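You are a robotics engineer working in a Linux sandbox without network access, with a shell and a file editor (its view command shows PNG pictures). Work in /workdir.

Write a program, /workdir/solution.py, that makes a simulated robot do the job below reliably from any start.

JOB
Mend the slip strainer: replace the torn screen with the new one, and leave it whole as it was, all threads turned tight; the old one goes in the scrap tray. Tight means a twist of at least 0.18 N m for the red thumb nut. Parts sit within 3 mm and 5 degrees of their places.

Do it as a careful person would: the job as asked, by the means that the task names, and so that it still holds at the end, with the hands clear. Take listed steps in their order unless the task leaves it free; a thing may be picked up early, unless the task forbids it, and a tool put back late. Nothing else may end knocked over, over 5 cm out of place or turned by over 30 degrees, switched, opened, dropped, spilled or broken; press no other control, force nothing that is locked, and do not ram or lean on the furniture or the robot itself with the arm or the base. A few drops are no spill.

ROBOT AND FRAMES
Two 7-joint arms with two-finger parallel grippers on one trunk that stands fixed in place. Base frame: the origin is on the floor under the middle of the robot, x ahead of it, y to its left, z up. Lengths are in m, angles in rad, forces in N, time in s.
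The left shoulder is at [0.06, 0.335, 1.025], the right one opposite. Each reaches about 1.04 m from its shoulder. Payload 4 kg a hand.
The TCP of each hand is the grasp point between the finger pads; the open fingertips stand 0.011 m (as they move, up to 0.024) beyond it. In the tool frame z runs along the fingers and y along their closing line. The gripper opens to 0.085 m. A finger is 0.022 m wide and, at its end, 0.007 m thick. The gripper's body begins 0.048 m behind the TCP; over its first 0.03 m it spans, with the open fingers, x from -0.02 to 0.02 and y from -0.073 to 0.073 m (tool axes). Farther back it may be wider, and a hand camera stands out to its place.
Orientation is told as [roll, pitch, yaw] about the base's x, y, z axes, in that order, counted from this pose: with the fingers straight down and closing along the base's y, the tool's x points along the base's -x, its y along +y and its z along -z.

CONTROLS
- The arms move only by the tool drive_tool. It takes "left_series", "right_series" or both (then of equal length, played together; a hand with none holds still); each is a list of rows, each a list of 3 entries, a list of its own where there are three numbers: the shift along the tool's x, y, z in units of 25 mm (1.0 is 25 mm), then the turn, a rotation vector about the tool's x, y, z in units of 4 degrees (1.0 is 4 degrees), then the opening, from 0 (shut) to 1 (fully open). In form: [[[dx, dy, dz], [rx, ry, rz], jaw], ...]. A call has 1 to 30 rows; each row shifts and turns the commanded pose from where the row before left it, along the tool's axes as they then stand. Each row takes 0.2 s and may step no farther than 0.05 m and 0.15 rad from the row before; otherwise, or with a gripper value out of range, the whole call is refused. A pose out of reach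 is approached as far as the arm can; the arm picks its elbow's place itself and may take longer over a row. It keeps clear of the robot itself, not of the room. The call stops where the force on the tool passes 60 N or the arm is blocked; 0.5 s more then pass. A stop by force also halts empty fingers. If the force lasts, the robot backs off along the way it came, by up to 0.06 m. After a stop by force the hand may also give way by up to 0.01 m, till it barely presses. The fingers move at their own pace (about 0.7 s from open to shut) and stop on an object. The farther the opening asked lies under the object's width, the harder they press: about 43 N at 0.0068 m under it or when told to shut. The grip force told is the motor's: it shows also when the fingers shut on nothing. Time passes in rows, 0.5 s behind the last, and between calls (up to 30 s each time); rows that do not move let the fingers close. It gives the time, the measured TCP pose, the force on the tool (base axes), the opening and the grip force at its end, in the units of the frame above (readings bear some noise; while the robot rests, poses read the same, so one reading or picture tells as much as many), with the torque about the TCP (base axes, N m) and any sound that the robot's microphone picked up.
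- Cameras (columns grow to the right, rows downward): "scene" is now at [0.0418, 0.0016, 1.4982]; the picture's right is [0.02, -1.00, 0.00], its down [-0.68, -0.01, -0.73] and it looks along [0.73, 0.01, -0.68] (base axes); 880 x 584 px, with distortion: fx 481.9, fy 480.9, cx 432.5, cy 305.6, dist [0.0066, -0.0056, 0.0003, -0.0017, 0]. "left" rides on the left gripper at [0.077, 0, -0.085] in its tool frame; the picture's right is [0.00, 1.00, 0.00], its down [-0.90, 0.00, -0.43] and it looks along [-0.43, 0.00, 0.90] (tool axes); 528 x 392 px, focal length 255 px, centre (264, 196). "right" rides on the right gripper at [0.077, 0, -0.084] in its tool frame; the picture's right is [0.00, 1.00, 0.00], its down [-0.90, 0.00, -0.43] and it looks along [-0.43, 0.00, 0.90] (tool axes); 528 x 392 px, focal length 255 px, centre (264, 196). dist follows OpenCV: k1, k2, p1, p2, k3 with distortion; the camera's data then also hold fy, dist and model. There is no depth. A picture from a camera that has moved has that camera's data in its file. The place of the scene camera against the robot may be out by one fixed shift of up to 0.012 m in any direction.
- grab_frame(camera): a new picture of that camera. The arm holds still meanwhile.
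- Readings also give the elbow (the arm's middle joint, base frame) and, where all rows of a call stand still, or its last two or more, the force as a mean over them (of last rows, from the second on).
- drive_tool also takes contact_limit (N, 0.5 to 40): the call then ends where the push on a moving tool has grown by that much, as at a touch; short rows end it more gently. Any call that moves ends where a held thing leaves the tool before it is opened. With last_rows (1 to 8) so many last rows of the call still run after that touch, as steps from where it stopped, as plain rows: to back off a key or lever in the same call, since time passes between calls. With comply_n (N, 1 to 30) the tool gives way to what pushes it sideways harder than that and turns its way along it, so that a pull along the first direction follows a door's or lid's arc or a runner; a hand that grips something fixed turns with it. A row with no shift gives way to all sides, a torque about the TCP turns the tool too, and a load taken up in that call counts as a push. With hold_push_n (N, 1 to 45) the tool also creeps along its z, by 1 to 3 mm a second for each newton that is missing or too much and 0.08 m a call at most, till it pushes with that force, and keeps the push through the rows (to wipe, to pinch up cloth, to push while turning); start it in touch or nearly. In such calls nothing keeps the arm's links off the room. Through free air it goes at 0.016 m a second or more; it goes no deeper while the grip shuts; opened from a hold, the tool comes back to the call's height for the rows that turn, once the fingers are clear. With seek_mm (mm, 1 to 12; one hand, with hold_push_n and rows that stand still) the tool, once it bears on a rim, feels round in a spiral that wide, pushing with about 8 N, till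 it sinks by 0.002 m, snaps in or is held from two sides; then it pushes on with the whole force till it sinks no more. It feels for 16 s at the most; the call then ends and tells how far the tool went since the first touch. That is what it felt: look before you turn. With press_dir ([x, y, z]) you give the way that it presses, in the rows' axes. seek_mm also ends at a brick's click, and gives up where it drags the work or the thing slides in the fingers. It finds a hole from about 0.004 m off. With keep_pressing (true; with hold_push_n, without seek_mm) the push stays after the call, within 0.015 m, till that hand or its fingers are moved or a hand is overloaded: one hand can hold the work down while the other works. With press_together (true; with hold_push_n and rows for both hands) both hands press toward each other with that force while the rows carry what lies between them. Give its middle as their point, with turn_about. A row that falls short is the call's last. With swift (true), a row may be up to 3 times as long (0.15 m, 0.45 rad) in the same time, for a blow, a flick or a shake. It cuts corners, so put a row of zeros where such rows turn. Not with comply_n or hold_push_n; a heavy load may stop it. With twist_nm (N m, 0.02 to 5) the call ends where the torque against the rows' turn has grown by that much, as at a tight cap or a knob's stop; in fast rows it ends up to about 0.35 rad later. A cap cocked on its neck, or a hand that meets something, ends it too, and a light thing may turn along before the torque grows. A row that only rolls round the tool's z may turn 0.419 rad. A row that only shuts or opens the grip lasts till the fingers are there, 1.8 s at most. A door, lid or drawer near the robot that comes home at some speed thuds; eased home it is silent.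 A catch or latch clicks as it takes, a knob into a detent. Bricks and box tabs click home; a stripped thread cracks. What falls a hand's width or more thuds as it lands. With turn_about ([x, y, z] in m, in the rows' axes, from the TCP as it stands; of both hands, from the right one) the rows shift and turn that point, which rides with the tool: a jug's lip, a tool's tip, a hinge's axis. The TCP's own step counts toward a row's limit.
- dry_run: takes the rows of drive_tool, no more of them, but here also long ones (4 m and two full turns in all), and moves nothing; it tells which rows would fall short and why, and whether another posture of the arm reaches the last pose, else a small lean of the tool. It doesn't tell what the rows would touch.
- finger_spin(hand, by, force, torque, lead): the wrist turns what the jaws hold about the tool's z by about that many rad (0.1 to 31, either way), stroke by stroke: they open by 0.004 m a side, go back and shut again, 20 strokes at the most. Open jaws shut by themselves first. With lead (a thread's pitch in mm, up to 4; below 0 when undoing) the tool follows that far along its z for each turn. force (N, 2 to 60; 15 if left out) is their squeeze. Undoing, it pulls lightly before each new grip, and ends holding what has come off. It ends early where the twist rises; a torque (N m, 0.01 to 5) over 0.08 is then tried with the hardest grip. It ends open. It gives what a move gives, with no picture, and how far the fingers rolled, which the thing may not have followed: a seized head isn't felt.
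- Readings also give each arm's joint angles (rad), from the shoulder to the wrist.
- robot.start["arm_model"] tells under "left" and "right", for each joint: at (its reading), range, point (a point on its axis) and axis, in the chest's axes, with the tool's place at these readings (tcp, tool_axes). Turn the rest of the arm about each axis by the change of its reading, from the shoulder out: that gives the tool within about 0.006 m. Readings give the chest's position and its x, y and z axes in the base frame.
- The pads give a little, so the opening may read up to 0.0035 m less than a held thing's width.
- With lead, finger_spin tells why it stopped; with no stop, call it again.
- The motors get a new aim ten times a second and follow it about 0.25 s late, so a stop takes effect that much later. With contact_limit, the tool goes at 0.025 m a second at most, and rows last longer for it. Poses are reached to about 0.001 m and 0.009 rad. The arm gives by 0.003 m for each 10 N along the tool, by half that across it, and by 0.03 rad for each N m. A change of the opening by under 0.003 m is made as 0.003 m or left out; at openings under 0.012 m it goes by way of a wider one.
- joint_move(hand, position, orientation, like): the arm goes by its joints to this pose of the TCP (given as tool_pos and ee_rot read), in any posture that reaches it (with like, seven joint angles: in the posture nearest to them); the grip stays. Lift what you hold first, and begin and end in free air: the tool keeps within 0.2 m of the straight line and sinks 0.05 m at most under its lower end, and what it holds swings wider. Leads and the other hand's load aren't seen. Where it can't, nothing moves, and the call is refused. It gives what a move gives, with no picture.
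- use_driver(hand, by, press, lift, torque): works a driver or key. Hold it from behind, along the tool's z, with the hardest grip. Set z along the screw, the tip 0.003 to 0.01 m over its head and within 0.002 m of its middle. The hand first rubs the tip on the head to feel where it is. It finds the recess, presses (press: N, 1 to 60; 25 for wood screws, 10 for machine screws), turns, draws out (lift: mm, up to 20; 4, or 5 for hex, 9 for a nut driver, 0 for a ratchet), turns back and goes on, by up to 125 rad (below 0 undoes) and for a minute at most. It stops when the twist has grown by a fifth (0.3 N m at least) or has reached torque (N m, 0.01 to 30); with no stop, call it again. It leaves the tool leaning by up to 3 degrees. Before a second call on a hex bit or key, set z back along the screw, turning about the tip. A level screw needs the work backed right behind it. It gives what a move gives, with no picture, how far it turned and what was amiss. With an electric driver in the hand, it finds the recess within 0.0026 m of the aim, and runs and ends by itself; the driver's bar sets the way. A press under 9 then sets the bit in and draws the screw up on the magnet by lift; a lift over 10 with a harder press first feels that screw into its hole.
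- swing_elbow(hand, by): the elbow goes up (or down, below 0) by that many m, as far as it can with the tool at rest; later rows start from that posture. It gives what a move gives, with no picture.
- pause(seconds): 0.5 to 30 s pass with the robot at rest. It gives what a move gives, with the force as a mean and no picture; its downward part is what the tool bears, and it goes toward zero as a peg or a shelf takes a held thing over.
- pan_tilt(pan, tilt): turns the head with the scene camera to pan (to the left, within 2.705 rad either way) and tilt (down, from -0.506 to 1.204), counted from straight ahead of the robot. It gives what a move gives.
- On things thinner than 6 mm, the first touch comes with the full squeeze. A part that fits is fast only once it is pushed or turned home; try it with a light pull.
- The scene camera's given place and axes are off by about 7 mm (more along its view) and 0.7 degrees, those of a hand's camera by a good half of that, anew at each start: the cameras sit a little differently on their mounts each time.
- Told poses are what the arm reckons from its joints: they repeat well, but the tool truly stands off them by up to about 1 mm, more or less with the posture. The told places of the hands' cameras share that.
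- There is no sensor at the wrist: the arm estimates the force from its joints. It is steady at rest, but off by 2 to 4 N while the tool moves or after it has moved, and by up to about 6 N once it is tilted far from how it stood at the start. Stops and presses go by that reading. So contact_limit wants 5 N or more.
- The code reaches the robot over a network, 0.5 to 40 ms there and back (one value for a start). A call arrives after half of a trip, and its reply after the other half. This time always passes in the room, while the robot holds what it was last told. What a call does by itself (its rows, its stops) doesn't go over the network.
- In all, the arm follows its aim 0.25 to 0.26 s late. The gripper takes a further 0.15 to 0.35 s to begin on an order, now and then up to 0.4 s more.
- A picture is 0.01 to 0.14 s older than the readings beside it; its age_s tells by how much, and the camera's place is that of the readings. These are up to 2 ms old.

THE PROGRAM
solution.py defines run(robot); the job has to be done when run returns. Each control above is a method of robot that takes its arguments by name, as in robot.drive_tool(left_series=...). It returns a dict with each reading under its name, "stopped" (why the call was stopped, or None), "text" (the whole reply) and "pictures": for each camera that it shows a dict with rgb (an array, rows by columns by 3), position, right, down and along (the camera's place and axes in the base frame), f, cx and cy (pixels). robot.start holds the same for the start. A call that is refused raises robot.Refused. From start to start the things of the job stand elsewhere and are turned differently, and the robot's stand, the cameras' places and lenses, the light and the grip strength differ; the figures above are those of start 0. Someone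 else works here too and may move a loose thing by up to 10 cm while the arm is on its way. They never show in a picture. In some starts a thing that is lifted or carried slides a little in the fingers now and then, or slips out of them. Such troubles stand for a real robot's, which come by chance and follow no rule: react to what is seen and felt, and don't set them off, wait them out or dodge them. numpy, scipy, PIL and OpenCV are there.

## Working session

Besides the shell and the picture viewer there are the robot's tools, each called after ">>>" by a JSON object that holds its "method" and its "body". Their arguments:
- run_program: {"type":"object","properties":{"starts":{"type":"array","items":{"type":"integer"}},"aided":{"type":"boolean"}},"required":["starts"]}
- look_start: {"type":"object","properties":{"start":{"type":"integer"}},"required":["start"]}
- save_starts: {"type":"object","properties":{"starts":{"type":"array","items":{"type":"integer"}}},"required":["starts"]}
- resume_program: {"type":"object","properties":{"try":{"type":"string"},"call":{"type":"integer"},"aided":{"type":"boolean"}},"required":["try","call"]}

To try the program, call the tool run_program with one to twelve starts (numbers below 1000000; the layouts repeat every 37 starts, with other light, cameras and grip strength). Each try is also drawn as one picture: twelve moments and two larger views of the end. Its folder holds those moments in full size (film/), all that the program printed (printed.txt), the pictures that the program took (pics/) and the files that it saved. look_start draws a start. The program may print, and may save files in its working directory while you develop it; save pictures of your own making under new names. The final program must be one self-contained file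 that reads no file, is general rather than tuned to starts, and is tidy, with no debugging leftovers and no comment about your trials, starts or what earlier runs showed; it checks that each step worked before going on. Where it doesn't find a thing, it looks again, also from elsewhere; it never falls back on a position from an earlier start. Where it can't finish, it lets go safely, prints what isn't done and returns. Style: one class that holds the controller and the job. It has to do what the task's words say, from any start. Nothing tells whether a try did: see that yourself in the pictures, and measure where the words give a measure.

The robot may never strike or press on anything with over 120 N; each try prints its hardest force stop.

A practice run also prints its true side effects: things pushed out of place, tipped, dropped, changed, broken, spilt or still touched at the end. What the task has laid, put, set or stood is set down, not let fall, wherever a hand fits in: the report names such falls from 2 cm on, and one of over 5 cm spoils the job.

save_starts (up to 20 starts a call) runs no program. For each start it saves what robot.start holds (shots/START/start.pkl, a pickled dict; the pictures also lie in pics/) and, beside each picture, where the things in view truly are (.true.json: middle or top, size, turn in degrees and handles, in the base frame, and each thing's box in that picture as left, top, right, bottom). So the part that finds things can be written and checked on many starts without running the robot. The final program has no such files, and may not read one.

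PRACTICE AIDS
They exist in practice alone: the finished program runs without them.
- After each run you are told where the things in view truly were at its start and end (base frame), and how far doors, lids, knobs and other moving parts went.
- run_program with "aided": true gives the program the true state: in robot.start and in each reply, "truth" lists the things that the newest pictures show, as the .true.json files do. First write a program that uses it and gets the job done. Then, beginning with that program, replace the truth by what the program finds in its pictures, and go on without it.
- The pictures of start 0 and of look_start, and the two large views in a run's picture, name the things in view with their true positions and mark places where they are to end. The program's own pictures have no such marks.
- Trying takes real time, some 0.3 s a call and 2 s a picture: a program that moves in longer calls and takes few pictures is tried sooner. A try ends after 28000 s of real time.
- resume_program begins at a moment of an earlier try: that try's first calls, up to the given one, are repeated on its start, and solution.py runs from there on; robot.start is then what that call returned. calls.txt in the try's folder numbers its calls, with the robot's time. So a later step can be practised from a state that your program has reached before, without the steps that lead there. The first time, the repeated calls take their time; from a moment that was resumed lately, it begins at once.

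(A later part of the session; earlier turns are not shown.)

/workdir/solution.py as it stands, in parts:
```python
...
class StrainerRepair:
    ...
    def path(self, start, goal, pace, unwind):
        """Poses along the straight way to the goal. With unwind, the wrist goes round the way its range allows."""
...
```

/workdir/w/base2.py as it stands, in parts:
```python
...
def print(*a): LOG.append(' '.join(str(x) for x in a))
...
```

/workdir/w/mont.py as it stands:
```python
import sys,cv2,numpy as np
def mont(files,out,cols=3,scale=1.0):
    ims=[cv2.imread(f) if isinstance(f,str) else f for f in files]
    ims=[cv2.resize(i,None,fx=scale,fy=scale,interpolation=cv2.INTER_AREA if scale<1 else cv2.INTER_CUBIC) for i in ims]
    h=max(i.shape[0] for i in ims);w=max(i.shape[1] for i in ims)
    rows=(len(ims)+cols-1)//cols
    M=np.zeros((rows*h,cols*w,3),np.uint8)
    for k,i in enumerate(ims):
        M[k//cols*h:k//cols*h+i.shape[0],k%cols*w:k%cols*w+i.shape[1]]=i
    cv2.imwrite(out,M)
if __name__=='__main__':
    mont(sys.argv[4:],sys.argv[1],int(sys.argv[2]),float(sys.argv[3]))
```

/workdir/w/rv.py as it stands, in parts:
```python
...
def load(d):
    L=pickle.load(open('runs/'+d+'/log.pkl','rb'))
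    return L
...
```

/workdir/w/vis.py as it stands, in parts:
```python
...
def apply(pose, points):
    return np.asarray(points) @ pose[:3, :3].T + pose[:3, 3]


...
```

>>> {"method": "run_program", "body": {"starts": [1001,1003,1004,1005,1006,1007,1008,1009,1010,1011,1012,1013], "aided": true}}

```text
start 1001: the program ran to its end; ended at 1412 s after 396 calls; force stops 0; side effects: none; picture: runs/009_start1001/film.png
truly, at the start (base frame, m): strainer stand middle [0.649, 0.096, 0.811], turned -99.0 degrees; new screen middle [0.808, 0.193, 0.76], turned -176.0 degrees; brush bridge middle [0.649, 0.096, 0.853], turned -99.0 degrees; red thumb nut middle [0.662, 0.18, 0.876], turned -99.0 degrees; red thumb nut middle [0.636, 0.012, 0.876], turned -99.0 degrees; torn screen middle [0.649, 0.096, 0.827], turned -99.0 degrees; mend scrap top [0.7, -0.178, 0.744], turned -90.0 degrees; scrap tray middle [0.7, -0.178, 0.754], turned -90.0 degrees
truly, at the end (base frame, m): strainer stand middle [0.649, 0.096, 0.811], turned -98.0 degrees; new screen middle [0.649, 0.096, 0.827], turned 154.0 degrees; brush bridge middle [0.65, 0.096, 0.853], turned -99.0 degrees; red thumb nut middle [0.661, 0.18, 0.876], turned 77.0 degrees; red thumb nut middle [0.636, 0.012, 0.876], turned 43.0 degrees; torn screen middle [0.7, -0.177, 0.764], turned -102.0 degrees; mend scrap top [0.7, -0.178, 0.744], turned -90.0 degrees
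The strainer is mended and the torn screen lies in the scrap tray.
calls 396 time 1412 cpu 76

start 1003: the program ran to its end; ended at 1509 s after 432 calls; force stops 0; side effects: none; picture: runs/009_start1003/film.png
truly, at the start (base frame, m): strainer stand middle [0.603, 0.025, 0.811], turned -75.0 degrees; new screen middle [0.718, 0.238, 0.76], turned 12.0 degrees; brush bridge middle [0.603, 0.025, 0.853], turned -75.0 degrees; red thumb nut middle [0.581, 0.107, 0.876], turned -75.0 degrees; red thumb nut middle [0.624, -0.058, 0.876], turned -75.0 degrees; torn screen middle [0.603, 0.025, 0.827], turned -75.0 degrees; mend scrap top [0.65, -0.228, 0.744], turned -90.0 degrees; scrap tray middle [0.65, -0.228, 0.754], turned -90.0 degrees; square rod middle [0.605, 0.324, 0.781], turned -90.0 degrees; square rod middle [0.605, 0.36, 0.781], turned -90.0 degrees
truly, at the end (base frame, m): strainer stand middle [0.601, 0.025, 0.811], turned -74.0 degrees; new screen middle [0.601, 0.025, 0.827], turned -3.0 degrees; brush bridge middle [0.601, 0.026, 0.853], turned -74.0 degrees; red thumb nut middle [0.578, 0.107, 0.876], turned 147.0 degrees; red thumb nut middle [0.624, -0.057, 0.876], turned 42.0 degrees; torn screen middle [0.65, -0.226, 0.764], turned -91.0 degrees; mend scrap top [0.651, -0.228, 0.744], turned -90.0 degrees; square rod middle [0.605, 0.396, 0.781], turned -90.0 degrees; square rod middle [0.605, 0.36, 0.781], turned -90.0 degrees; square rod middle [0.605, 0.324, 0.781], turned -90.0 degrees
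Trying again: the second thumb nut slipped out of the fingers.
The strainer is mended and the torn screen lies in the scrap tray.
calls 432 time 1509 cpu 78

start 1004: the program ran to its end; ended at 1496 s after 421 calls; force stops 0; side effects: none; picture: runs/009_start1004/film.png
truly, at the start (base frame, m): strainer stand middle [0.633, 0.022, 0.811], turned -90.0 degrees; new screen middle [0.824, 0.179, 0.76], turned 33.0 degrees; brush bridge middle [0.633, 0.022, 0.853], turned -90.0 degrees; red thumb nut middle [0.634, 0.107, 0.876], turned -90.0 degrees; red thumb nut middle [0.633, -0.063, 0.876], turned -90.0 degrees; torn screen middle [0.633, 0.022, 0.827], turned -90.0 degrees; mend scrap top [0.724, -0.221, 0.744], turned 134.0 degrees; square rod middle [0.655, 0.274, 0.781], turned -90.0 degrees; square rod middle [0.655, 0.31, 0.781], turned -90.0 degrees; square rod middle [0.655, 0.346, 0.781], turned -90.0 degrees; rod block middle [0.655, 0.31, 0.752], turned -90.0 degrees; scrap tray middle [0.724, -0.221, 0.754], turned 134.0 degrees
truly, at the end (base frame, m): strainer stand middle [0.633, 0.022, 0.811], turned -90.0 degrees; new screen middle [0.634, 0.02, 0.827], turned 12.0 degrees; brush bridge middle [0.633, 0.021, 0.853], turned -90.0 degrees; red thumb nut middle [0.633, 0.107, 0.876], turned 52.0 degrees; red thumb nut middle [0.633, -0.063, 0.876], turned 174.0 degrees; torn screen middle [0.724, -0.221, 0.764], turned -106.0 degrees; mend scrap top [0.724, -0.221, 0.744], turned 134.0 degrees
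The strainer is mended and the torn screen lies in the scrap tray.
calls 421 time 1496 cpu 82

start 1005: the program ran to its end; ended at 1466 s after 408 calls; force stops 0; side effects: none; picture: runs/009_start1005/film.png
truly, at the start (base frame, m): strainer stand middle [0.606, 0.038, 0.811], turned -92.0 degrees; new screen middle [0.768, 0.074, 0.76], turned -177.0 degrees; brush bridge middle [0.606, 0.038, 0.853], turned -92.0 degrees; red thumb nut middle [0.608, 0.123, 0.876], turned -92.0 degrees; red thumb nut middle [0.603, -0.047, 0.876], turned -92.0 degrees; torn screen middle [0.606, 0.038, 0.827], turned -92.0 degrees; mend scrap top [0.65, -0.278, 0.744], turned -90.0 degrees; square rod middle [0.605, 0.274, 0.781], turned -90.0 degrees; square rod middle [0.605, 0.31, 0.781], turned -90.0 degrees; square rod middle [0.605, 0.346, 0.781], turned -90.0 degrees; rod block middle [0.605, 0.31, 0.752], turned -90.0 degrees; upturned bud vase middle [0.745, 0.31, 0.799], turned -90.0 degrees
truly, at the end (base frame, m): strainer stand middle [0.605, 0.038, 0.811], turned -92.0 degrees; new screen middle [0.605, 0.038, 0.827], turned 163.0 degrees; brush bridge middle [0.605, 0.039, 0.853], turned -92.0 degrees; red thumb nut middle [0.608, 0.123, 0.876], turned 114.0 degrees; red thumb nut middle [0.602, -0.047, 0.876], turned -139.0 degrees; torn screen middle [0.65, -0.278, 0.764], turned -120.0 degrees; mend scrap top [0.65, -0.278, 0.744], turned -90.0 degrees; square rod middle [0.605, 0.346, 0.781], turned -90.0 degrees
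The strainer is mended and the torn screen lies in the scrap tray.
calls 408 time 1466 cpu 83

start 1006: the program ran to its end; ended at 1488 s after 425 calls; force stops 0; side effects: none; picture: runs/009_start1006/film.png
truly, at the start (base frame, m): strainer stand middle [0.631, 0.041, 0.811], turned -80.0 degrees; new screen middle [0.66, 0.246, 0.76], turned 19.0 degrees; brush bridge middle [0.631, 0.041, 0.853], turned -80.0 degrees; red thumb nut middle [0.616, 0.124, 0.876], turned -80.0 degrees; red thumb nut middle [0.646, -0.043, 0.876], turned -80.0 degrees; torn screen middle [0.631, 0.041, 0.827], turned -80.0 degrees; mend scrap top [0.65, -0.178, 0.744], turned -90.0 degrees; scrap tray middle [0.65, -0.178, 0.754], turned -90.0 degrees; square rod middle [0.605, 0.374, 0.781], turned -90.0 degrees; square rod middle [0.605, 0.41, 0.781], turned -90.0 degrees; square rod middle [0.605, 0.446, 0.781], turned -90.0 degrees; rod block middle [0.605, 0.41, 0.752], turned -90.0 degrees
truly, at the end (base frame, m): strainer stand middle [0.63, 0.041, 0.811], turned -79.0 degrees; new screen middle [0.629, 0.04, 0.827], turned -14.0 degrees; brush bridge middle [0.63, 0.04, 0.853], turned -80.0 degrees; red thumb nut middle [0.615, 0.124, 0.876], turned 93.0 degrees; red thumb nut middle [0.646, -0.043, 0.876], turned -179.0 degrees; torn screen middle [0.65, -0.177, 0.764], turned -121.0 degrees; mend scrap top [0.65, -0.178, 0.744], turned -90.0 degrees; square rod middle [0.605, 0.446, 0.781], turned -90.0 degrees; square rod middle [0.605, 0.41, 0.781], turned -90.0 degrees; square rod middle [0.605, 0.374, 0.781], turned -90.0 degrees; rod block middle [0.605, 0.41, 0.752], turned -90.0 degrees
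The strainer is mended and the torn screen lies in the scrap tray.
calls 425 time 1488 cpu 78

start 1007: the program ran to its end; ended at 1420 s after 403 calls; force stops 0; side effects: none; picture: runs/009_start1007/film.png
truly, at the start (base frame, m): strainer stand middle [0.663, 0.028, 0.811], turned -106.0 degrees; new screen middle [0.795, 0.236, 0.76], turned -170.0 degrees; brush bridge middle [0.663, 0.028, 0.853], turned -106.0 degrees; red thumb nut middle [0.686, 0.109, 0.876], turned -106.0 degrees; red thumb nut middle [0.639, -0.054, 0.876], turned -106.0 degrees; torn screen middle [0.663, 0.028, 0.827], turned -106.0 degrees; mend scrap top [0.65, -0.228, 0.744], turned -90.0 degrees; square rod middle [0.605, 0.324, 0.781], turned -90.0 degrees; square rod middle [0.605, 0.36, 0.781], turned -90.0 degrees; square rod middle [0.605, 0.396, 0.781], turned -90.0 degrees; scrap tray middle [0.65, -0.228, 0.754], turned -90.0 degrees; rod block middle [0.605, 0.36, 0.752], turned -90.0 degrees; upturned bud vase middle [0.745, 0.36, 0.799], turned -90.0 degrees; bisque collar middle [0.745, 0.36, 0.755], turned -90.0 degrees
truly, at the end (base frame, m): strainer stand middle [0.662, 0.027, 0.811], turned -106.0 degrees; new screen middle [0.662, 0.028, 0.827], turned -140.0 degrees; brush bridge middle [0.662, 0.027, 0.853], turned -106.0 degrees; red thumb nut middle [0.685, 0.109, 0.876], turned 113.0 degrees; red thumb nut middle [0.639, -0.054, 0.876], turned -155.0 degrees; torn screen middle [0.649, -0.227, 0.764], turned -150.0 degrees; mend scrap top [0.65, -0.228, 0.744], turned -90.0 degrees; square rod middle [0.605, 0.396, 0.781], turned -90.0 degrees; square rod middle [0.605, 0.36, 0.781], turned -90.0 degrees; square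 rod middle [0.605, 0.324, 0.781], turned -90.0 degrees
The strainer is mended and the torn screen lies in the scrap tray.
calls 403 time 1420 cpu 76

start 1008: the program ran to its end; ended at 1429 s after 417 calls; force stops 0; side effects: none; picture: runs/009_start1008/film.png
truly, at the start (base frame, m): strainer stand middle [0.621, 0.127, 0.811], turned -87.0 degrees; new screen middle [0.794, 0.234, 0.76], turned 6.0 degrees; brush bridge middle [0.621, 0.127, 0.853], turned -87.0 degrees; red thumb nut middle [0.616, 0.212, 0.876], turned -87.0 degrees; red thumb nut middle [0.626, 0.042, 0.876], turned -87.0 degrees; torn screen middle [0.621, 0.127, 0.827], turned -87.0 degrees; mend scrap top [0.7, -0.178, 0.744], turned -90.0 degrees; square rod middle [0.655, 0.374, 0.781], turned -90.0 degrees; square rod middle [0.655, 0.41, 0.781], turned -90.0 degrees; square rod middle [0.655, 0.446, 0.781], turned -90.0 degrees; rod block middle [0.655, 0.41, 0.752], turned -90.0 degrees; scrap tray middle [0.7, -0.178, 0.754], turned -90.0 degrees; upturned bud vase middle [0.795, 0.41, 0.799], turned -90.0 degrees
truly, at the end (base frame, m): strainer stand middle [0.621, 0.127, 0.811], turned -86.0 degrees; new screen middle [0.62, 0.128, 0.827], turned 39.0 degrees; brush bridge middle [0.622, 0.127, 0.853], turned -86.0 degrees; red thumb nut middle [0.616, 0.212, 0.876], turned -150.0 degrees; red thumb nut middle [0.626, 0.043, 0.876], turned 89.0 degrees; torn screen middle [0.701, -0.176, 0.764], turned -164.0 degrees; mend scrap top [0.7, -0.178, 0.744], turned -90.0 degrees
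The strainer is mended and the torn screen lies in the scrap tray.
calls 417 time 1429 cpu 75

start 1009: the program ran to its end; ended at 1406 s after 408 calls; force stops 0; side effects: none; picture: runs/009_start1009/film.png
truly, at the start (base frame, m): strainer stand middle [0.588, 0.079, 0.811], turned -77.0 degrees; new screen middle [0.756, 0.213, 0.76], turned 90.0 degrees; brush bridge middle [0.588, 0.079, 0.853], turned -77.0 degrees; red thumb nut middle [0.569, 0.162, 0.876], turned -77.0 degrees; red thumb nut middle [0.607, -0.003, 0.876], turned -77.0 degrees; torn screen middle [0.588, 0.079, 0.827], turned -77.0 degrees; mend scrap top [0.65, -0.228, 0.744], turned -90.0 degrees; square rod middle [0.605, 0.324, 0.781], turned -90.0 degrees; square rod middle [0.605, 0.36, 0.781], turned -90.0 degrees; square rod middle [0.605, 0.396, 0.781], turned -90.0 degrees; rod block middle [0.605, 0.36, 0.752], turned -90.0 degrees; upturned bud vase middle [0.745, 0.36, 0.799], turned -90.0 degrees; bisque collar middle [0.745, 0.36, 0.755], turned -90.0 degrees
truly, at the end (base frame, m): strainer stand middle [0.588, 0.08, 0.811], turned -77.0 degrees; new screen middle [0.587, 0.08, 0.827], turned 12.0 degrees; brush bridge middle [0.588, 0.079, 0.853], turned -77.0 degrees; red thumb nut middle [0.568, 0.162, 0.876], turned 115.0 degrees; red thumb nut middle [0.607, -0.003, 0.876], turned 81.0 degrees; torn screen middle [0.655, -0.233, 0.764], turned -90.0 degrees; mend scrap top [0.65, -0.228, 0.744], turned -90.0 degrees; square rod middle [0.605, 0.396, 0.781], turned -90.0 degrees; square rod middle [0.605, 0.36, 0.781], turned -90.0 degrees; square rod middle [0.605, 0.324, 0.781], turned -90.0 degrees
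The strainer is mended and the torn screen lies in the scrap tray.
calls 408 time 1406 cpu 74

start 1010: the program ran to its end; ended at 1243 s after 410 calls; force stops 0; side effects: none; picture: runs/009_start1010/film.png
truly, at the start (base frame, m): strainer stand middle [0.639, 0.092, 0.811], turned -100.0 degrees; new screen middle [0.827, 0.124, 0.76], turned 99.0 degrees; brush bridge middle [0.639, 0.092, 0.853], turned -100.0 degrees; red thumb nut middle [0.653, 0.175, 0.876], turned -100.0 degrees; red thumb nut middle [0.625, 0.008, 0.876], turned -100.0 degrees; torn screen middle [0.639, 0.092, 0.827], turned -100.0 degrees; mend scrap top [0.7, -0.178, 0.744], turned -90.0 degrees; scrap tray middle [0.7, -0.178, 0.754], turned -90.0 degrees
truly, at the end (base frame, m): strainer stand middle [0.639, 0.092, 0.811], turned -99.0 degrees; new screen middle [0.638, 0.092, 0.827], turned 86.0 degrees; brush bridge middle [0.639, 0.092, 0.853], turned -100.0 degrees; red thumb nut middle [0.653, 0.176, 0.876], turned 69.0 degrees; red thumb nut middle [0.594, -0.017, 0.749], turned 22.0 degrees; torn screen middle [0.7, -0.176, 0.764], turned -179.0 degrees; mend scrap top [0.7, -0.178, 0.744], turned -90.0 degrees
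Trying again: the first thumb nut slipped out of the fingers.
Trying again: the first thumb nut is not where it was set down.
Trying again: the first thumb nut is not where it was.
Trying again: the first thumb nut is not where it was.
Trying again: the first thumb nut is not where it was.
Trying again: the first thumb nut is not where it was.
Trying again: the first thumb nut is not where it was.
Trying again: the first thumb nut is not where it was.
Stopped: the first thumb nut could not be brought to the seat. Not done: tighten the first thumb nut; check the result.
calls 410 time 1243 cpu 78

start 1011: the program ran to its end; ended at 1519 s after 441 calls; force stops 0; side effects: none; picture: runs/009_start1011/film.png
truly, at the start (base frame, m): strainer stand middle [0.652, 0.014, 0.811], turned -76.0 degrees; new screen middle [0.827, 0.037, 0.76], turned -12.0 degrees; brush bridge middle [0.652, 0.014, 0.853], turned -76.0 degrees; red thumb nut middle [0.632, 0.097, 0.876], turned -76.0 degrees; red thumb nut middle [0.672, -0.068, 0.876], turned -76.0 degrees; torn screen middle [0.652, 0.014, 0.827], turned -76.0 degrees; mend scrap top [0.7, -0.228, 0.744], turned -90.0 degrees; scrap tray middle [0.7, -0.228, 0.754], turned -90.0 degrees; square rod middle [0.655, 0.324, 0.781], turned -90.0 degrees; square rod middle [0.655, 0.36, 0.781], turned -90.0 degrees
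truly, at the end (base frame, m): strainer stand middle [0.651, 0.015, 0.811], turned -76.0 degrees; new screen middle [0.652, 0.014, 0.827], turned -17.0 degrees; brush bridge middle [0.652, 0.015, 0.853], turned -76.0 degrees; red thumb nut middle [0.631, 0.097, 0.876], turned 67.0 degrees; red thumb nut middle [0.671, -0.068, 0.876], turned 162.0 degrees; torn screen middle [0.7, -0.226, 0.764], turned -105.0 degrees; mend scrap top [0.7, -0.228, 0.744], turned -90.0 degrees
Trying again: the brush bridge slipped out of the fingers.
The strainer is mended and the torn screen lies in the scrap tray.
calls 441 time 1518 cpu 90

start 1012: the program ran to its end; ended at 709 s after 171 calls; force stops 0; side effects: mend bridge on the floor; picture: runs/009_start1012/film.png
truly, at the start (base frame, m): strainer stand middle [0.628, 0.108, 0.811], turned -89.0 degrees; new screen middle [0.796, 0.06, 0.76], turned -178.0 degrees; brush bridge middle [0.628, 0.108, 0.853], turned -89.0 degrees; red thumb nut middle [0.626, 0.193, 0.876], turned -89.0 degrees; red thumb nut middle [0.629, 0.023, 0.876], turned -89.0 degrees; torn screen middle [0.628, 0.108, 0.827], turned -89.0 degrees; mend scrap top [0.622, -0.18, 0.744], turned -46.0 degrees; square rod middle [0.605, 0.274, 0.781], turned -90.0 degrees; square rod middle [0.605, 0.31, 0.781], turned -90.0 degrees; scrap tray middle [0.622, -0.18, 0.754], turned -46.0 degrees; square rod middle [0.605, 0.346, 0.781], turned -90.0 degrees; rod block middle [0.605, 0.31, 0.752], turned -90.0 degrees; upturned bud vase middle [0.745, 0.31, 0.799], turned -90.0 degrees
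truly, at the end (base frame, m): strainer stand middle [0.628, 0.108, 0.811], turned -89.0 degrees; new screen middle [0.796, 0.06, 0.76], turned -178.0 degrees; red thumb nut middle [0.549, 0.22, 0.748], turned -41.0 degrees; red thumb nut middle [0.54, -0.051, 0.748], turned 90.0 degrees; torn screen middle [0.627, 0.107, 0.827], turned -88.0 degrees; mend scrap top [0.622, -0.18, 0.744], turned -46.0 degrees; square rod middle [0.605, 0.346, 0.781], turned -90.0 degrees
Trying again: the brush bridge slipped out of the fingers.
Stopped: the brush bridge is nowhere to be seen. Not done: lift off the brush bridge; put the torn screen in the scrap tray; fit the new screen; put the brush bridge back; tighten the second thumb nut; tighten the first thumb nut; check the result.
calls 171 time 709 cpu 61

start 1013: the program ran to its end; ended at 1419 s after 398 calls; force stops 0; side effects: none; picture: runs/009_start1013/film.png
truly, at the start (base frame, m): strainer stand middle [0.682, -0.047, 0.811], turned -94.0 degrees; new screen middle [0.749, 0.168, 0.76], turned 7.0 degrees; brush bridge middle [0.682, -0.047, 0.853], turned -94.0 degrees; red thumb nut middle [0.687, 0.038, 0.876], turned -94.0 degrees; red thumb nut middle [0.676, -0.132, 0.876], turned -94.0 degrees; torn screen middle [0.682, -0.047, 0.827], turned -94.0 degrees; mend scrap top [0.7, -0.278, 0.744], turned -90.0 degrees; scrap tray middle [0.7, -0.278, 0.754], turned -90.0 degrees; square rod middle [0.655, 0.274, 0.781], turned -90.0 degrees; square rod middle [0.655, 0.31, 0.781], turned -90.0 degrees; square rod middle [0.655, 0.346, 0.781], turned -90.0 degrees; rod block middle [0.655, 0.31, 0.752], turned -90.0 degrees
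truly, at the end (base frame, m): strainer stand middle [0.682, -0.047, 0.811], turned -94.0 degrees; new screen middle [0.681, -0.046, 0.827], turned -56.0 degrees; brush bridge middle [0.681, -0.047, 0.853], turned -94.0 degrees; red thumb nut middle [0.687, 0.038, 0.876], turned 65.0 degrees; red thumb nut middle [0.676, -0.132, 0.876], turned 166.0 degrees; torn screen middle [0.7, -0.278, 0.764], turned -120.0 degrees; mend scrap top [0.7, -0.278, 0.744], turned -90.0 degrees
The strainer is mended and the torn screen lies in the scrap tray.
calls 398 time 1419 cpu 74
```

```bash
cd /workdir; f(){ echo "== $1"; grep -v "\. fit\|track_stand" runs/$1/log.txt | sed 's/stopped in row//; s/the force on the tool changed by as much as was asked.*/TOUCH/; s/^ *//; s/  */ /g; s/ j7 [-0-9.]*//' | grep -m1 -B$2 -A$3 "slipped" | cut -c1-190; }; f 009_start1012 14 10; f 009_start1011 14 14; f 009_start1003 14 12
```

```text
== 009_start1012
#129 drive_ l3 t 604 [0.6288 0.1083 0.8666] [0. 0. 1.6] F [-1. 1. 0.] w 0.0455 
#130 drive_ l3 t 606 [0.6277 0.1089 0.8671] [ 0.01 -0. 1.6 ] F [-2. 1. 0.] w 0.0455 
#131 look left (pic 32)
= track brush bridge True [0.6283 0.1083 0.8675 y-88 l0.8] ERR [0.3, 0.4, -0.5] yaw 0.6 tilt 0 (0.1s)
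= close_in True (0.6s)
#132 drive_ l5 t 608 [0.6277 0.1089 0.8672] [ 0.01 -0. 1.6 ] F [-2. 1. -0.] w 0.0275 
> place brush bridge table
#133 drive_ l9 t 610 [0.6278 0.1087 0.9058] [ 0.01 -0. 1.6 ] F [-1. 2. -2.] w 0.0275 
#134 look left (pic 33)
= watch_load [0.6288 0.1089 0.9059 y-88 l0.8] ERR [0.7, 1.1, -0.1] yaw 0.5 tilt 0 hold [-0.0002 -0.001 -0.0001] (0.5s)
= choose_goal table 5.5 [0.5500 0.4200 0.7960 y-105 l0.0] (0.5s)
> set_down brush bridge table
#135 drive_ l5 t 613 [0.6282 0.1084 0.9507] [ 0.01 -0. 1.6 ] F [-1. 1. -1.] w 0.0275 
#136 drive_ l15 t 614 [0.5939 0.2413 0.9505] [0. 0. 1.47] F [-1. 1. -1.] w 0.0000 6 (left hand): the held thing left the tool; the commanded pose is now the measured one 
!! set_down InterruptedError the brush bridge slipped out of the fingers
!! place InterruptedError the brush bridge slipped out of the fingers
> find brush bridge
> look_at brush bridge
#137 drive_ l6 t 616 [0.5936 0.2413 0.9999] [0. 0. 1.47] F [-1. 2. 1.] w 0.0000 heard: thud
#138 drive_ l15 t 620 [0.5315 0.2523 1. ] [0. 0.4 2.97] F [-0. 2. -1.] w 0.0847 
#139 drive_ l6 t 621 [0.5312 0.2535 0.9525] [-0. 0.4 2.97] F [-1. 0. 0.] w 0.0847 
#140 look left (pic 34)
= track brush bridge False [0.5949 0.2414 0.9506 y-96 l0.4] ERR [436.9, -0.6, 892.6] yaw 64.3 tilt 91 (0.0s)
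> look_at brush bridge
#141 drive_ l3 t 623 [0.5312 0.2525 0.9527] [-0. 0.4 2.97] F [1. 0. 0.] w 0.0847 
== 009_start1011
#220 drive_ l12 {'contact_limit': 8} t 797 [0.67 0.2198 0.7985] [0. 0.25 2.61] F [-2. -0. 1.] w 0.0467 
#221 drive_ l3 t 798 [0.6696 0.2203 0.7973] [-0.01 0.25 2.62] F [-2. -1. 2.] w 0.0467 
#222 drive_ l3 t 799 [0.6697 0.2196 0.7971] [0. 0.24 2.62] F [-2. -0. 2.] w 0.0467 
#223 look left (pic 57)
= track brush bridge True [0.6708 0.2196 0.7960 y-30 l0.0] ERR [0.8, 0.6, 0.0] yaw -0.0 tilt 0 (3.4s)
= close_in True (10.0s)
#224 drive_ l5 t 805 [0.6698 0.2196 0.7972] [0. 0.24 2.62] F [-1. 0. 2.] w 0.0275 
> place brush bridge seat
#225 drive_ l9 t 807 [0.6706 0.2202 0.8365] [0. 0.24 2.62] F [-1. -0. -2.] w 0.0253 
#226 look left (pic 58)
= watch_load [0.6784 0.2159 0.7971 y-29 l0.2] ERR [1.3, 0.9, -0.9] yaw -0.1 tilt 0 hold [-0.0009 -0.0003 0.0404] (0.5s)
= choose_goal seat 0.8 [0.6536 0.0137 0.8680 y-76 l0.0] (0.0s)
> set_down brush bridge seat
#227 drive_ l13 t 809 [0.67 0.2198 0.8972] [0. 0.24 2.62] F [ 0. -2. -0.] w 0.0000 5 (left hand): the held thing left the tool; the commanded pose is now the measured one 
!! set_down InterruptedError the brush bridge slipped out of the fingers
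!! place InterruptedError the brush bridge slipped out of the fingers
> find brush bridge
> look_at brush bridge
#228 drive_ l6 t 811 [0.67 0.2199 0.953 ] [0. 0.24 2.62] F [-2. 0. 1.] w 0.0000 
#229 drive_ l5 t 812 [0.6138 0.2279 0.9535] [0. 0.4 2.95] F [-0. 0. 1.] w 0.0848 
#230 look left (pic 59)
= track brush bridge False [0.6778 0.2155 0.8578 y-29 l0.2] ERR [29.8, 37.4, 61.8] yaw 0.9 tilt 0 (0.0s)
> look_at brush bridge
#231 drive_ l3 t 814 [0.6151 0.2269 0.9523] [-0. 0.39 2.95] F [-1. 2. 2.] w 0.0848 
#232 look left (pic 60)
= track brush bridge True [0.6497 0.1784 0.7960 y-29 l0.0] ERR [1.7, 0.4, 0.0] yaw 0.6 tilt 0 (2.1s)
> pick brush bridge seat
= plan brush bridge seat left lean 0.25 [0.6536 0.0137 0.8680 y-76 l0.0] (0.0s)
> close_in brush bridge
== 009_start1003
#104 drive_ r3 t 544 [ 0.6239 -0.0574 0.8996] [ 0. 0.01 -2.38] F [ 0. -2. 0.] w 0.0455 
#105 drive_ r3 t 545 [ 0.6236 -0.0565 0.8987] [ 0. -0. -2.39] F [-0. -2. -0.] w 0.0455 
= straddle None [0.6245 -0.0568 0.8812 y-68 l0.0] ERR [0.5, 0.2, -0.8] yaw 0.0 tilt 0 (0.2s)
#106 finger r {'by': -31, 'force': 30, 'torque': 0.6, 'lead': -1.25} t 588 [ 0.6245 -0.0573 0.9058] [-0.01 0. 0.4 ] F [-0. -2. 1.] w 0.0300 it has come off its thread and is still held finge
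#107 drive_ r5 t 589 [ 0.6244 -0.0573 0.9056] [-0.01 0. 0.4 ] F [-0. -2. 1.] w 0.0300 
> transfer second thumb nut table
> place second thumb nut table
#108 drive_ r6 t 591 [ 0.6247 -0.057 0.9235] [-0.01 0. 0.4 ] F [-0. -0. 1.] w 0.0300 
#109 look right (pic 23)
= watch_load [0.6241 -0.0574 0.9055 y2 l0.8] ERR [0.1, -0.4, -0.5] yaw 0.1 tilt 1 hold [0.0007 0. 0.018 ] (0.2s)
= plan brush bridge table left lean 0.00 [0.5600 0.2500 0.7960 y-60 l0.0] (0.3s)
= choose_goal table 3.5 [0.5200 -0.1500 0.7480 y165 l0.0] (0.5s)
> set_down second thumb nut table
#110 drive_ r30 t 598 [ 0.5193 -0.1504 0.9246] [-0.01 -0.01 -3.04] F [ 0. -2. -1.] w 0.0000 29 (right hand): the held thing left the tool; the commanded pose is now the measured one heard: t
!! set_down InterruptedError the second thumb nut slipped out of the fingers
!! place InterruptedError the second thumb nut slipped out of the fingers
> find second thumb nut
> look_at second thumb nut
#111 drive_ r4 t 599 [ 0.519 -0.1505 0.9529] [-0.01 -0.01 -3.03] F [-1. -2. -0.] w 0.0000 
#112 drive_ r6 t 601 [ 0.4601 -0.1743 0.9526] [-0. 0.4 -2.76] F [ 2. -1. -2.] w 0.0851 
#113 look right (pic 24)
= track second thumb nut False [0.5197 -0.1502 0.9066 y165 l0.3] ERR [-17.3, -5.2, 158.6] yaw 22.1 tilt 0 (0.0s)
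> look_at second thumb nut
#114 drive_ r3 t 602 [ 0.4601 -0.174 0.9528] [ 0.01 0.4 -2.76] F [ 1. -1. -2.] w 0.0851 
#115 look right (pic 25)
= track second thumb nut True [0.5375 -0.1442 0.7480 y-176 l0.0] ERR [0.5, 0.8, 0.0] yaw -4.5 tilt 0 (0.1s)
> pick second thumb nut table
```

```bash
cd /workdir; f(){ echo "== $1"; grep -v "track_stand" runs/$1/log.txt | sed 's/stopped in row//; s/the force on the tool changed by as much as was asked.*/TOUCH/; s/^ *//; s/  */ /g; s/ j7 [-0-9.]*//' | grep -m1 -B$2 -A$3 "slipped" | cut -c1-170; }; f 009_start1010 12 16; grep -v "track_stand\|drive_ [lr][0-9]*  t" runs/009_start1010/log.txt | sed 's/stopped in row//; s/the force on the tool changed by as much as was asked.*/TOUCH/; s/^ *//; s/  */ /g; s/ j7 [-0-9.]*//' | grep -m1 -B22 -A22 "not where it was set" | cut -c1-170
```

```text
== 009_start1010
#55 drive_ r6 t 318 [0.6252 0.0073 0.9248] [0.01 0. 0.32] F [-1. 1. -1.] w 0.0295 
#56 look right (pic 13)
. fit first thumb nut n5 seen 0.59 agr 0.99 
= watch_load [0.6249 0.0075 0.9058 y1 l0.2] ERR [-0.1, 0.5, -1.2] yaw 0.3 tilt 0 hold [0.0002 0.0001 0.019 ] (0.2s)
= plan brush bridge table left lean 0.00 [0.7000 0.2800 0.7960 y165 l0.0] (0.4s)
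= choose_goal table 3.9 [0.5700 -0.0900 0.7480 y180 l0.0] (0.5s)
> set_down first thumb nut table
#57 drive_ r28 t 325 [ 0.5694 -0.09 0.924 ] [ 0.01 0. -2.84] F [-2. 1. -1.] w 0.0295 
#58 look right (pic 14)
. fit first thumb nut n5 seen 0.66 agr 0.99 
= watch_load [0.5699 -0.0897 0.9054 y180 l0.6] ERR [-0.1, 0.3, -0.6] yaw -0.0 tilt 0 hold [ 0.0005 -0.0003 0.0186] (0.2s)
#59 drive_ r10 t 327 [ 0.5697 -0.0891 0.817 ] [ 0. 0. -2.84] F [-0. 1. 1.] w 0.0000 10 (right hand): the held thing left the tool; the commanded pose is now the measured 
!! set_down InterruptedError the first thumb nut slipped out of the fingers
!! place InterruptedError the first thumb nut slipped out of the fingers
> find first thumb nut
> look_at first thumb nut
#60 drive_ r12 t 330 [ 0.5695 -0.0889 0.9533] [ 0. 0. -2.84] F [-2. 1. 2.] w 0.0000 
#61 drive_ r6 t 332 [ 0.512 -0.1161 0.9524] [ 0. 0.4 -2.69] F [-1. 1. 2.] w 0.0852 
#62 look right (pic 15)
. fit first thumb nut n1 seen 0.08 agr 0.18 NONE
= track first thumb nut False [0.5702 -0.0887 0.7984 y-180 l0.5] ERR [-28.8, 12.3, 50.4] yaw 10.1 tilt 180 (0.0s)
> look_at first thumb nut
#63 drive_ r3 t 333 [ 0.5125 -0.1174 0.9532] [ 0. 0.4 -2.69] F [-1. 0. 1.] w 0.0852 
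#64 look right (pic 16)
. fit first thumb nut n1 seen 0.06 agr 0.12 NONE
. fit first thumb nut n4 seen 0.92 agr 0.98 
= track first thumb nut True [0.5971 -0.1002 0.7480 y179 l0.0] ERR [-1.9, 0.8, 0.0] yaw 8.8 tilt 180 (0.1s)
> pick first thumb nut table
= plan brush bridge table left lean 0.00 [0.7000 0.2800 0.7960 y165 l0.0] (0.4s)
= watch_load [0.6203 0.0003 0.9060 y-110 l19.5] ERR [1.3, 1.3, -6.0] yaw 1.8 tilt 161 hold [-0.0034 -0.0008 0.0241] (0.2s)
= set_down False (0.4s)
= choose_goal seat 0.1 [0.6247 0.0081 0.8830 y-54 l0.0] (0.0s)
> set_down first thumb nut seat
#355 look left (pic 91)
. fit first thumb nut n5 seen 0.55 agr 0.99 
= watch_load [0.6248 0.0065 0.9042 y-54 l0.1] ERR [0.8, -0.5, -5.8] yaw -0.3 tilt 180 hold [-0.0024 -0.0005 0.0235] (0.2s)
#357 drive_ l2 {'contact_limit': 8} t 1174 [0.6249 0.0059 0.9198] [0. 0. 2.09] F [ 1. -0. 3.] w 0.0288 
#360 look left (pic 92)
. fit first thumb nut n5 seen 0.55 agr 0.99 
= watch_load [0.6241 0.0063 0.8968 y-55 l0.2] ERR [1.1, -0.7, -5.2] yaw -0.6 tilt 180 hold [-0.0021 -0.0009 0.023 ] (0.2s)
#363 look left (pic 93)
. fit first thumb nut n5 seen 0.54 agr 0.99 
= watch_load [0.6240 0.0070 0.8958 y-55 l0.3] ERR [1.0, -1.0, -5.2] yaw -0.6 tilt 180 hold [-0.0019 -0.0005 0.023 ] (0.2s)
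#365 drive_ l14 {'contact_limit': 6} t 1183 [0.6243 0.005 0.908 ] [ 0.01 -0. 2.1 ] F [0. 1. 3.] w 0.0283 10 (left hand): TOUCH
#366 look left (pic 94)
. fit first thumb nut n5 seen 0.51 agr 0.99 
= watch_load [0.6234 0.0065 0.8852 y-54 l0.3] ERR [0.4, -1.5, -4.8] yaw -0.3 tilt 180 hold [-0.0017 -0.0001 0.0228] (0.2s)
= set_down True (1.0s)
#369 look left (pic 95)
. fit first thumb nut n2 seen 0.08 agr 0.32 NONE
= track first thumb nut False [0.6234 0.0065 0.8852 y-54 l0.3] ERR [29.4, 23.5, 136.2] yaw 13.7 tilt 10 (0.0s)
!! place InterruptedError the first thumb nut is not where it was set down
> find first thumb nut
> look_at first thumb nut
#372 look left (pic 96)
. fit first thumb nut n2 seen 0.27 agr 0.96 
= track first thumb nut True [0.6229 0.0102 0.8848 y-54 l0.4] ERR [28.9, 27.2, 135.8] yaw 14.1 tilt 10 (0.0s)
> pick first thumb nut seat
= plan first thumb nut seat left lean 0.00 [0.6240 0.0072 0.8830 y-55 l0.0] (0.0s)
> close_in first thumb nut
#375 look left (pic 97)
. fit first thumb nut n2 seen 0.10 agr 0.54 NONE
= track first thumb nut False [0.6229 0.0102 0.8848 y-54 l0.4] ERR [28.9, 27.2, 135.8] yaw 14.1 tilt 10 (0.0s)
!! close_in InterruptedError the first thumb nut is not where it was
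!! pick InterruptedError the first thumb nut is not where it was
> find first thumb nut
> look_at first thumb nut
#378 look left (pic 98)
. fit first thumb nut n2 seen 0.27 agr 0.97 
= track first thumb nut True [0.6230 0.0108 0.8847 y-54 l0.4] ERR [29.0, 27.8, 135.7] yaw 14.4 tilt 10 (0.0s)
> pick first thumb nut seat
= plan first thumb nut seat left lean 0.00 [0.6240 0.0072 0.8830 y-55 l0.0] (0.0s)
> close_in first thumb nut
#381 look left (pic 99)
```

```bash
cd /workdir; python3 w/sum.py '009_*' 4 4 | grep -v "^('" | cut -c1-150; grep -c "close_in False\|set_down False\|has_arrived False" runs/009_*/log.txt | grep -v ":0"; grep -h "finger .*'by': 31" runs/009_start1001/log.txt | sed 's/\[.*w 0/w 0/' | cut -c1-210; python3 - <<'E'
import sys; sys.path.insert(0,'/workdir/w')
from rv import *
ims=[]
for d,ks in (('009_start1011',(57,58,59)),('009_start1012',(33,34,35)),('009_start1010',(16,17,95))):
  L=load(d)
  for k in ks: ims.append(cv2.imdecode(L[k]['pic']['rgb'],1)[...,::-1].copy())
mont(ims,'w/a.png',3)
E
```

```text
009_start1001
009_start1003
    pic 23 #110 drive_ r30  t 598 [ 0.519 ... heard: thud
    pic 23 !! set_down InterruptedError the second thumb nut slipped out of the fingers
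    pic 23 !! place InterruptedError the second thumb nut slipped out of the fingers
    pic 24 place second thumb nut table: track False [-17.3, -5.2, 158.6] seen 0.09 agr 0.18
009_start1004
009_start1005
009_start1006
009_start1007
009_start1008
009_start1009
009_start1010
    pic 14 !! set_down InterruptedError the first thumb nut slipped out of the fingers
    pic 14 !! place InterruptedError the first thumb nut slipped out of the fingers
    pic 15 place first thumb nut table: track False [-28.8, 12.3, 50.4] seen 0.08 agr 0.18
    pic 20 place first thumb nut table: watch_load  [0.8, 0.0, -4.8] seen 0.64 agr 0.99
009_start1011
    pic 58 !! set_down InterruptedError the brush bridge slipped out of the fingers
    pic 58 !! place InterruptedError the brush bridge slipped out of the fingers
    pic 59 place brush bridge seat: track False [29.8, 37.4, 61.8] seen 0.00 agr 0.00
009_start1012
    pic 33 !! set_down InterruptedError the brush bridge slipped out of the fingers
    pic 33 !! place InterruptedError the brush bridge slipped out of the fingers
    pic 33 #137 drive_ l6  t 616 [0.5936  ... heard: thud
    pic 34 place brush bridge table: track False [436.9, -0.6, 892.6] seen 0.03 agr 0.06
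009_start1013
runs/009_start1004/log.txt:1
runs/009_start1009/log.txt:1
runs/009_start1010/log.txt:1
runs/009_start1012/log.txt:1
    #272 finger l {'by': 31, 'force': 25, 'torque': 0.08, 'lead': 1.25} t 916 w 0.0425 j7 2.81  fingers rolled: 15.359; strokes: 6
    #279 finger l {'by': 31, 'force': 25, 'torque': 0.08, 'lead': 1.25} t 990 w 0.0444 j7 2.81  fingers rolled: 15.359; strokes: 6
    #286 finger l {'by': 31, 'force': 25, 'torque': 0.08, 'lead': 1.25} t 1042 w 0.0411 j7 0.05 the twist at the wrist rose to the torque asked for fingers rolled: 6.615; strokes: 5
    #291 finger l {'by': 31, 'force': 25, 'torque': 0.4, 'lead': 1.25} t 1058 w 0.0416 j7 0.62 the twist at the wrist rose to the torque asked for fingers rolled: 0.192; strokes: 2
    #297 finger l {'by': 31, 'force': 25, 'torque': 0.4, 'lead': 1.25} t 1077 w 0.0449 j7 0.68 the twist at the wrist rose to the torque asked for fingers rolled: 0.384; strokes: 2
    #344 finger l {'by': 31, 'force': 25, 'torque': 0.08, 'lead': 1.25} t 1197 w 0.0429 j7 2.73  fingers rolled: 15.184; strokes: 6
    #351 finger l {'by': 31, 'force': 25, 'torque': 0.08, 'lead': 1.25} t 1270 w 0.0444 j7 2.72  fingers rolled: 15.184; strokes: 6
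    #359 finger l {'by': 31, 'force': 25, 'torque': 0.08, 'lead': 1.25} t 1325 w 0.0436 j7 0.48 the twist at the wrist rose to the torque asked for fingers rolled: 7.348; strokes: 5
    #365 finger l {'by': 31, 'force': 25, 'torque': 0.4, 'lead': 1.25} t 1343 w 0.0436 j7 0.83 the twist at the wrist rose to the torque asked for fingers rolled: 0.367; strokes: 2
    #371 finger l {'by': 31, 'force': 25, 'torque': 0.4, 'lead': 1.25} t 1361 w 0.0436 j7 0.31 the twist at the wrist rose to the torque asked for fingers rolled: 0.017; strokes: 2
```

View /workdir/w/a.png

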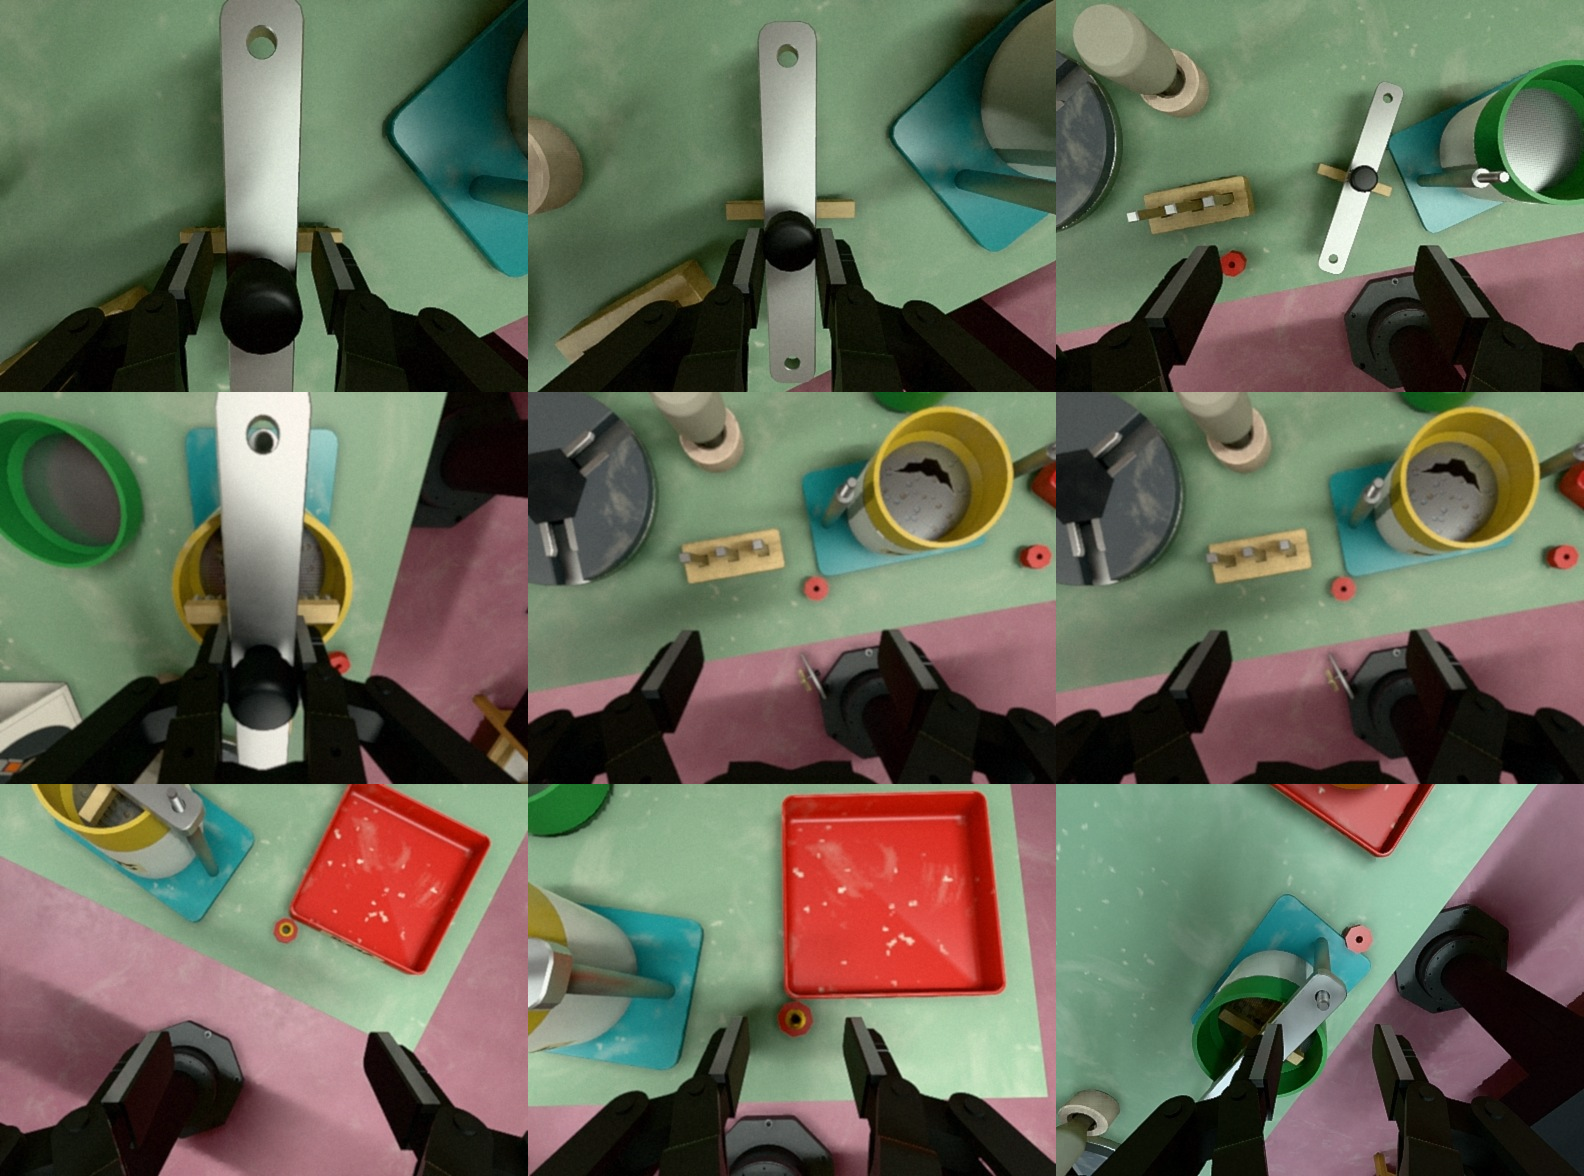

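```bash
cd /workdir; for s in 1004 1009; do echo == $s; grep -v "\. fit\|drive_ [lr][0-9]*  t" runs/009_start$s/log.txt | sed 's/stopped in row//; s/the force on the tool changed by as much as was asked.*/TOUCH/; s/^ *//; s/  */ /g; s/ j7 [-0-9.]*//' | grep -m1 -B9 -A3 "close_in False\|set_down False\|has_arrived False" | cut -c1-150; done; grep -h "= plan .* seat\|= plan .* tray" runs/009_*/log.txt | awk '{print $3,$4,$(NF-6)}' | sort | uniq -c; python3 - <<'E'
import pickle
s=pickle.load(open('shots/0/start.pkl','rb'))
m=s['arm_model']['left']
print(m.keys() if hasattr(m,'keys') else type(m))
for j in m['joints']: print(j)
E
```

```text
== 1004
= has_arrived True (0.0s)
> transfer brush bridge seat
> pick brush bridge seat
= plan brush bridge seat left lean 0.00 [0.6344 0.0214 0.8680 y-90 l0.0] (0.0s)
> close_in brush bridge
#219 look left (pic 55)
= track brush bridge True [0.6006 0.4090 0.7960 y-90 l0.0] ERR [0.6, 0.0, 0.0] yaw 0.1 tilt 0 (2.8s)
#221 look left (pic 56)
= track brush bridge True [0.5795 0.4546 0.7960 y-90 l0.0] ERR [0.5, 0.6, 0.0] yaw 0.4 tilt 0 (3.3s)
= close_in False (6.3s)
= plan brush bridge seat left lean 0.00 [0.6344 0.0214 0.8680 y-90 l0.0] (0.0s)
> close_in brush bridge
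#224 look left (pic 57)
== 1009
> transfer new screen seat
> pick new screen seat
= plan new screen seat left lean 0.00 [0.5878 0.0801 0.8270 y-2 l0.0] (0.0s)
> park
> close_in new screen
#183 look left (pic 47)
= track new screen True [0.7565 0.2129 0.7600 y-0 l0.0] ERR [0.5, -0.1, 0.0] yaw 0.0 tilt 0 (0.3s)
#185 look left (pic 48)
= track new screen True [0.7534 0.1153 0.7600 y-0 l0.0] ERR [0.4, 0.3, 0.0] yaw 0.0 tilt 0 (0.4s)
= close_in False (0.9s)
= plan new screen seat left lean 0.00 [0.5878 0.0801 0.8270 y-77 l0.0] (0.0s)
> close_in new screen
#189 look left (pic 49)
     10 brush bridge 0.00
      3 brush bridge 0.25
     16 first thumb 0.00
      1 first thumb 0.30
      7 new screen 0.00
      4 new screen 0.30
      1 new screen 0.45
     10 second thumb 0.00
      1 second thumb 0.30
     10 torn screen 0.00
      1 torn screen 0.30
dict_keys(['at', 'range', 'point', 'axis', 'slides', 'tcp', 'tool_axes'])Traceback (most recent call last):
  File "<stdin>", line 5, in <module>
KeyError: 'joints'
```

```bash
cd /workdir; cat > w/ik.py <<'E'
import sys,pickle; sys.path.insert(0,'/workdir/w')
from main import *
S=pickle.load(open('/workdir/shots/0/start.pkl','rb'))
def fk(hand,q):
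    m=S['arm_model'][hand]; T=np.eye(4); P=[];A=[]
    for k in range(7):
        a=np.array(m['axis'][k]); p=np.array(m['point'][k])+[0,0,1.025]
        P.append(apply(T,p)); A.append(T[:3,:3]@a)
        R=np.eye(4); R[:3,:3]=Rotation.from_rotvec(a*(q[k]-m['at'][k])).as_matrix(); R[:3,3]=p-R[:3,:3]@p; T=T@R
    E=np.eye(4); E[:3,:3]=np.array(m['tool_axes']).T; E[:3,3]=np.array(m['tcp'])+[0,0,1.025]
    return T@E,np.array(P),np.array(A)
if __name__=='__main__':
    np.set_printoptions(suppress=True,precision=3)
    m=S['arm_model']['left']; print(np.array(m['range']).T); T,P,A=fk('left',m['at']); print(T,P,A,sep='\n')
E
python3 w/ik.py; python3 - <<'E'
import sys; sys.path.insert(0,'/workdir/w')
from rv import *
L=load('009_start1001')
for k in (9,18,36,46,49,57):
    s=L[k]['state']; h=L[k]['hand']; print(h,s[h+'_tool_pos'],s[h+'_ee_rot'],s[h+'_joint angles'],s[h+'_elbow'])
E
```

```text
[[-3.054 -2.199 -3.054  0.035 -3.054 -2.042 -3.054]
 [ 3.054  2.199  3.054  2.531  3.054  2.042  3.054]]
[[-1.     0.001  0.001  0.43 ]
 [ 0.001  1.     0.001  0.161]
 [-0.001  0.001 -1.     1.064]
 [ 0.     0.     0.     1.   ]]
[[0.06  0.33  0.897]
 [0.06  0.335 1.025]
 [0.12  0.342 1.227]
 [0.176 0.337 1.429]
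 [0.343 0.218 1.393]
 [0.43  0.16  1.373]
 [0.43  0.16  1.206]]
[[ 0.     0.    -1.   ]
 [-0.002  1.     0.   ]
 [ 0.283  0.001  0.959]
 [ 0.522  0.839 -0.155]
 [ 0.82  -0.543 -0.181]
 [ 0.553  0.833  0.002]
 [ 0.001  0.001 -1.   ]]
left [0.6376, 0.0112, 0.924] [-0.002, 0.0, 2.332] [0.347, 1.023, -0.553, 0.682, 0.466, 1.517, 0.124] [0.398, 0.2138, 1.2469]
left [0.5801, -0.0596, 0.7938] [0.005, 0.006, 1.313] [0.517, 1.075, -0.316, 0.942, 0.293, 1.164, 1.038] [0.3839, 0.1519, 1.226]
left [0.7009, 0.2804, 0.7952] [0.0, 0.007, -2.871] [0.082, 1.021, 0.014, 1.009, -0.01, 1.105, -0.342] [0.4181, 0.306, 1.244]
right [0.6586, -0.142, 0.8228] [-0.017, 0.3, -2.374] [0.112, 0.822, -0.188, 1.433, -0.052, 0.648, 0.585] [0.3661, -0.301, 1.3119]
left [0.7788, 0.1443, 0.7822] [-0.002, 0.3, 2.621] [0.188, 1.094, -0.068, 0.944, -0.037, 0.817, 0.33] [0.4279, 0.2651, 1.218]
left [0.6999, 0.2809, 0.7957] [0.004, 0.0, -2.874] [0.131, 1.023, 0.141, 1.009, -0.138, 1.117, -0.264] [0.417, 0.2879, 1.2431]
```

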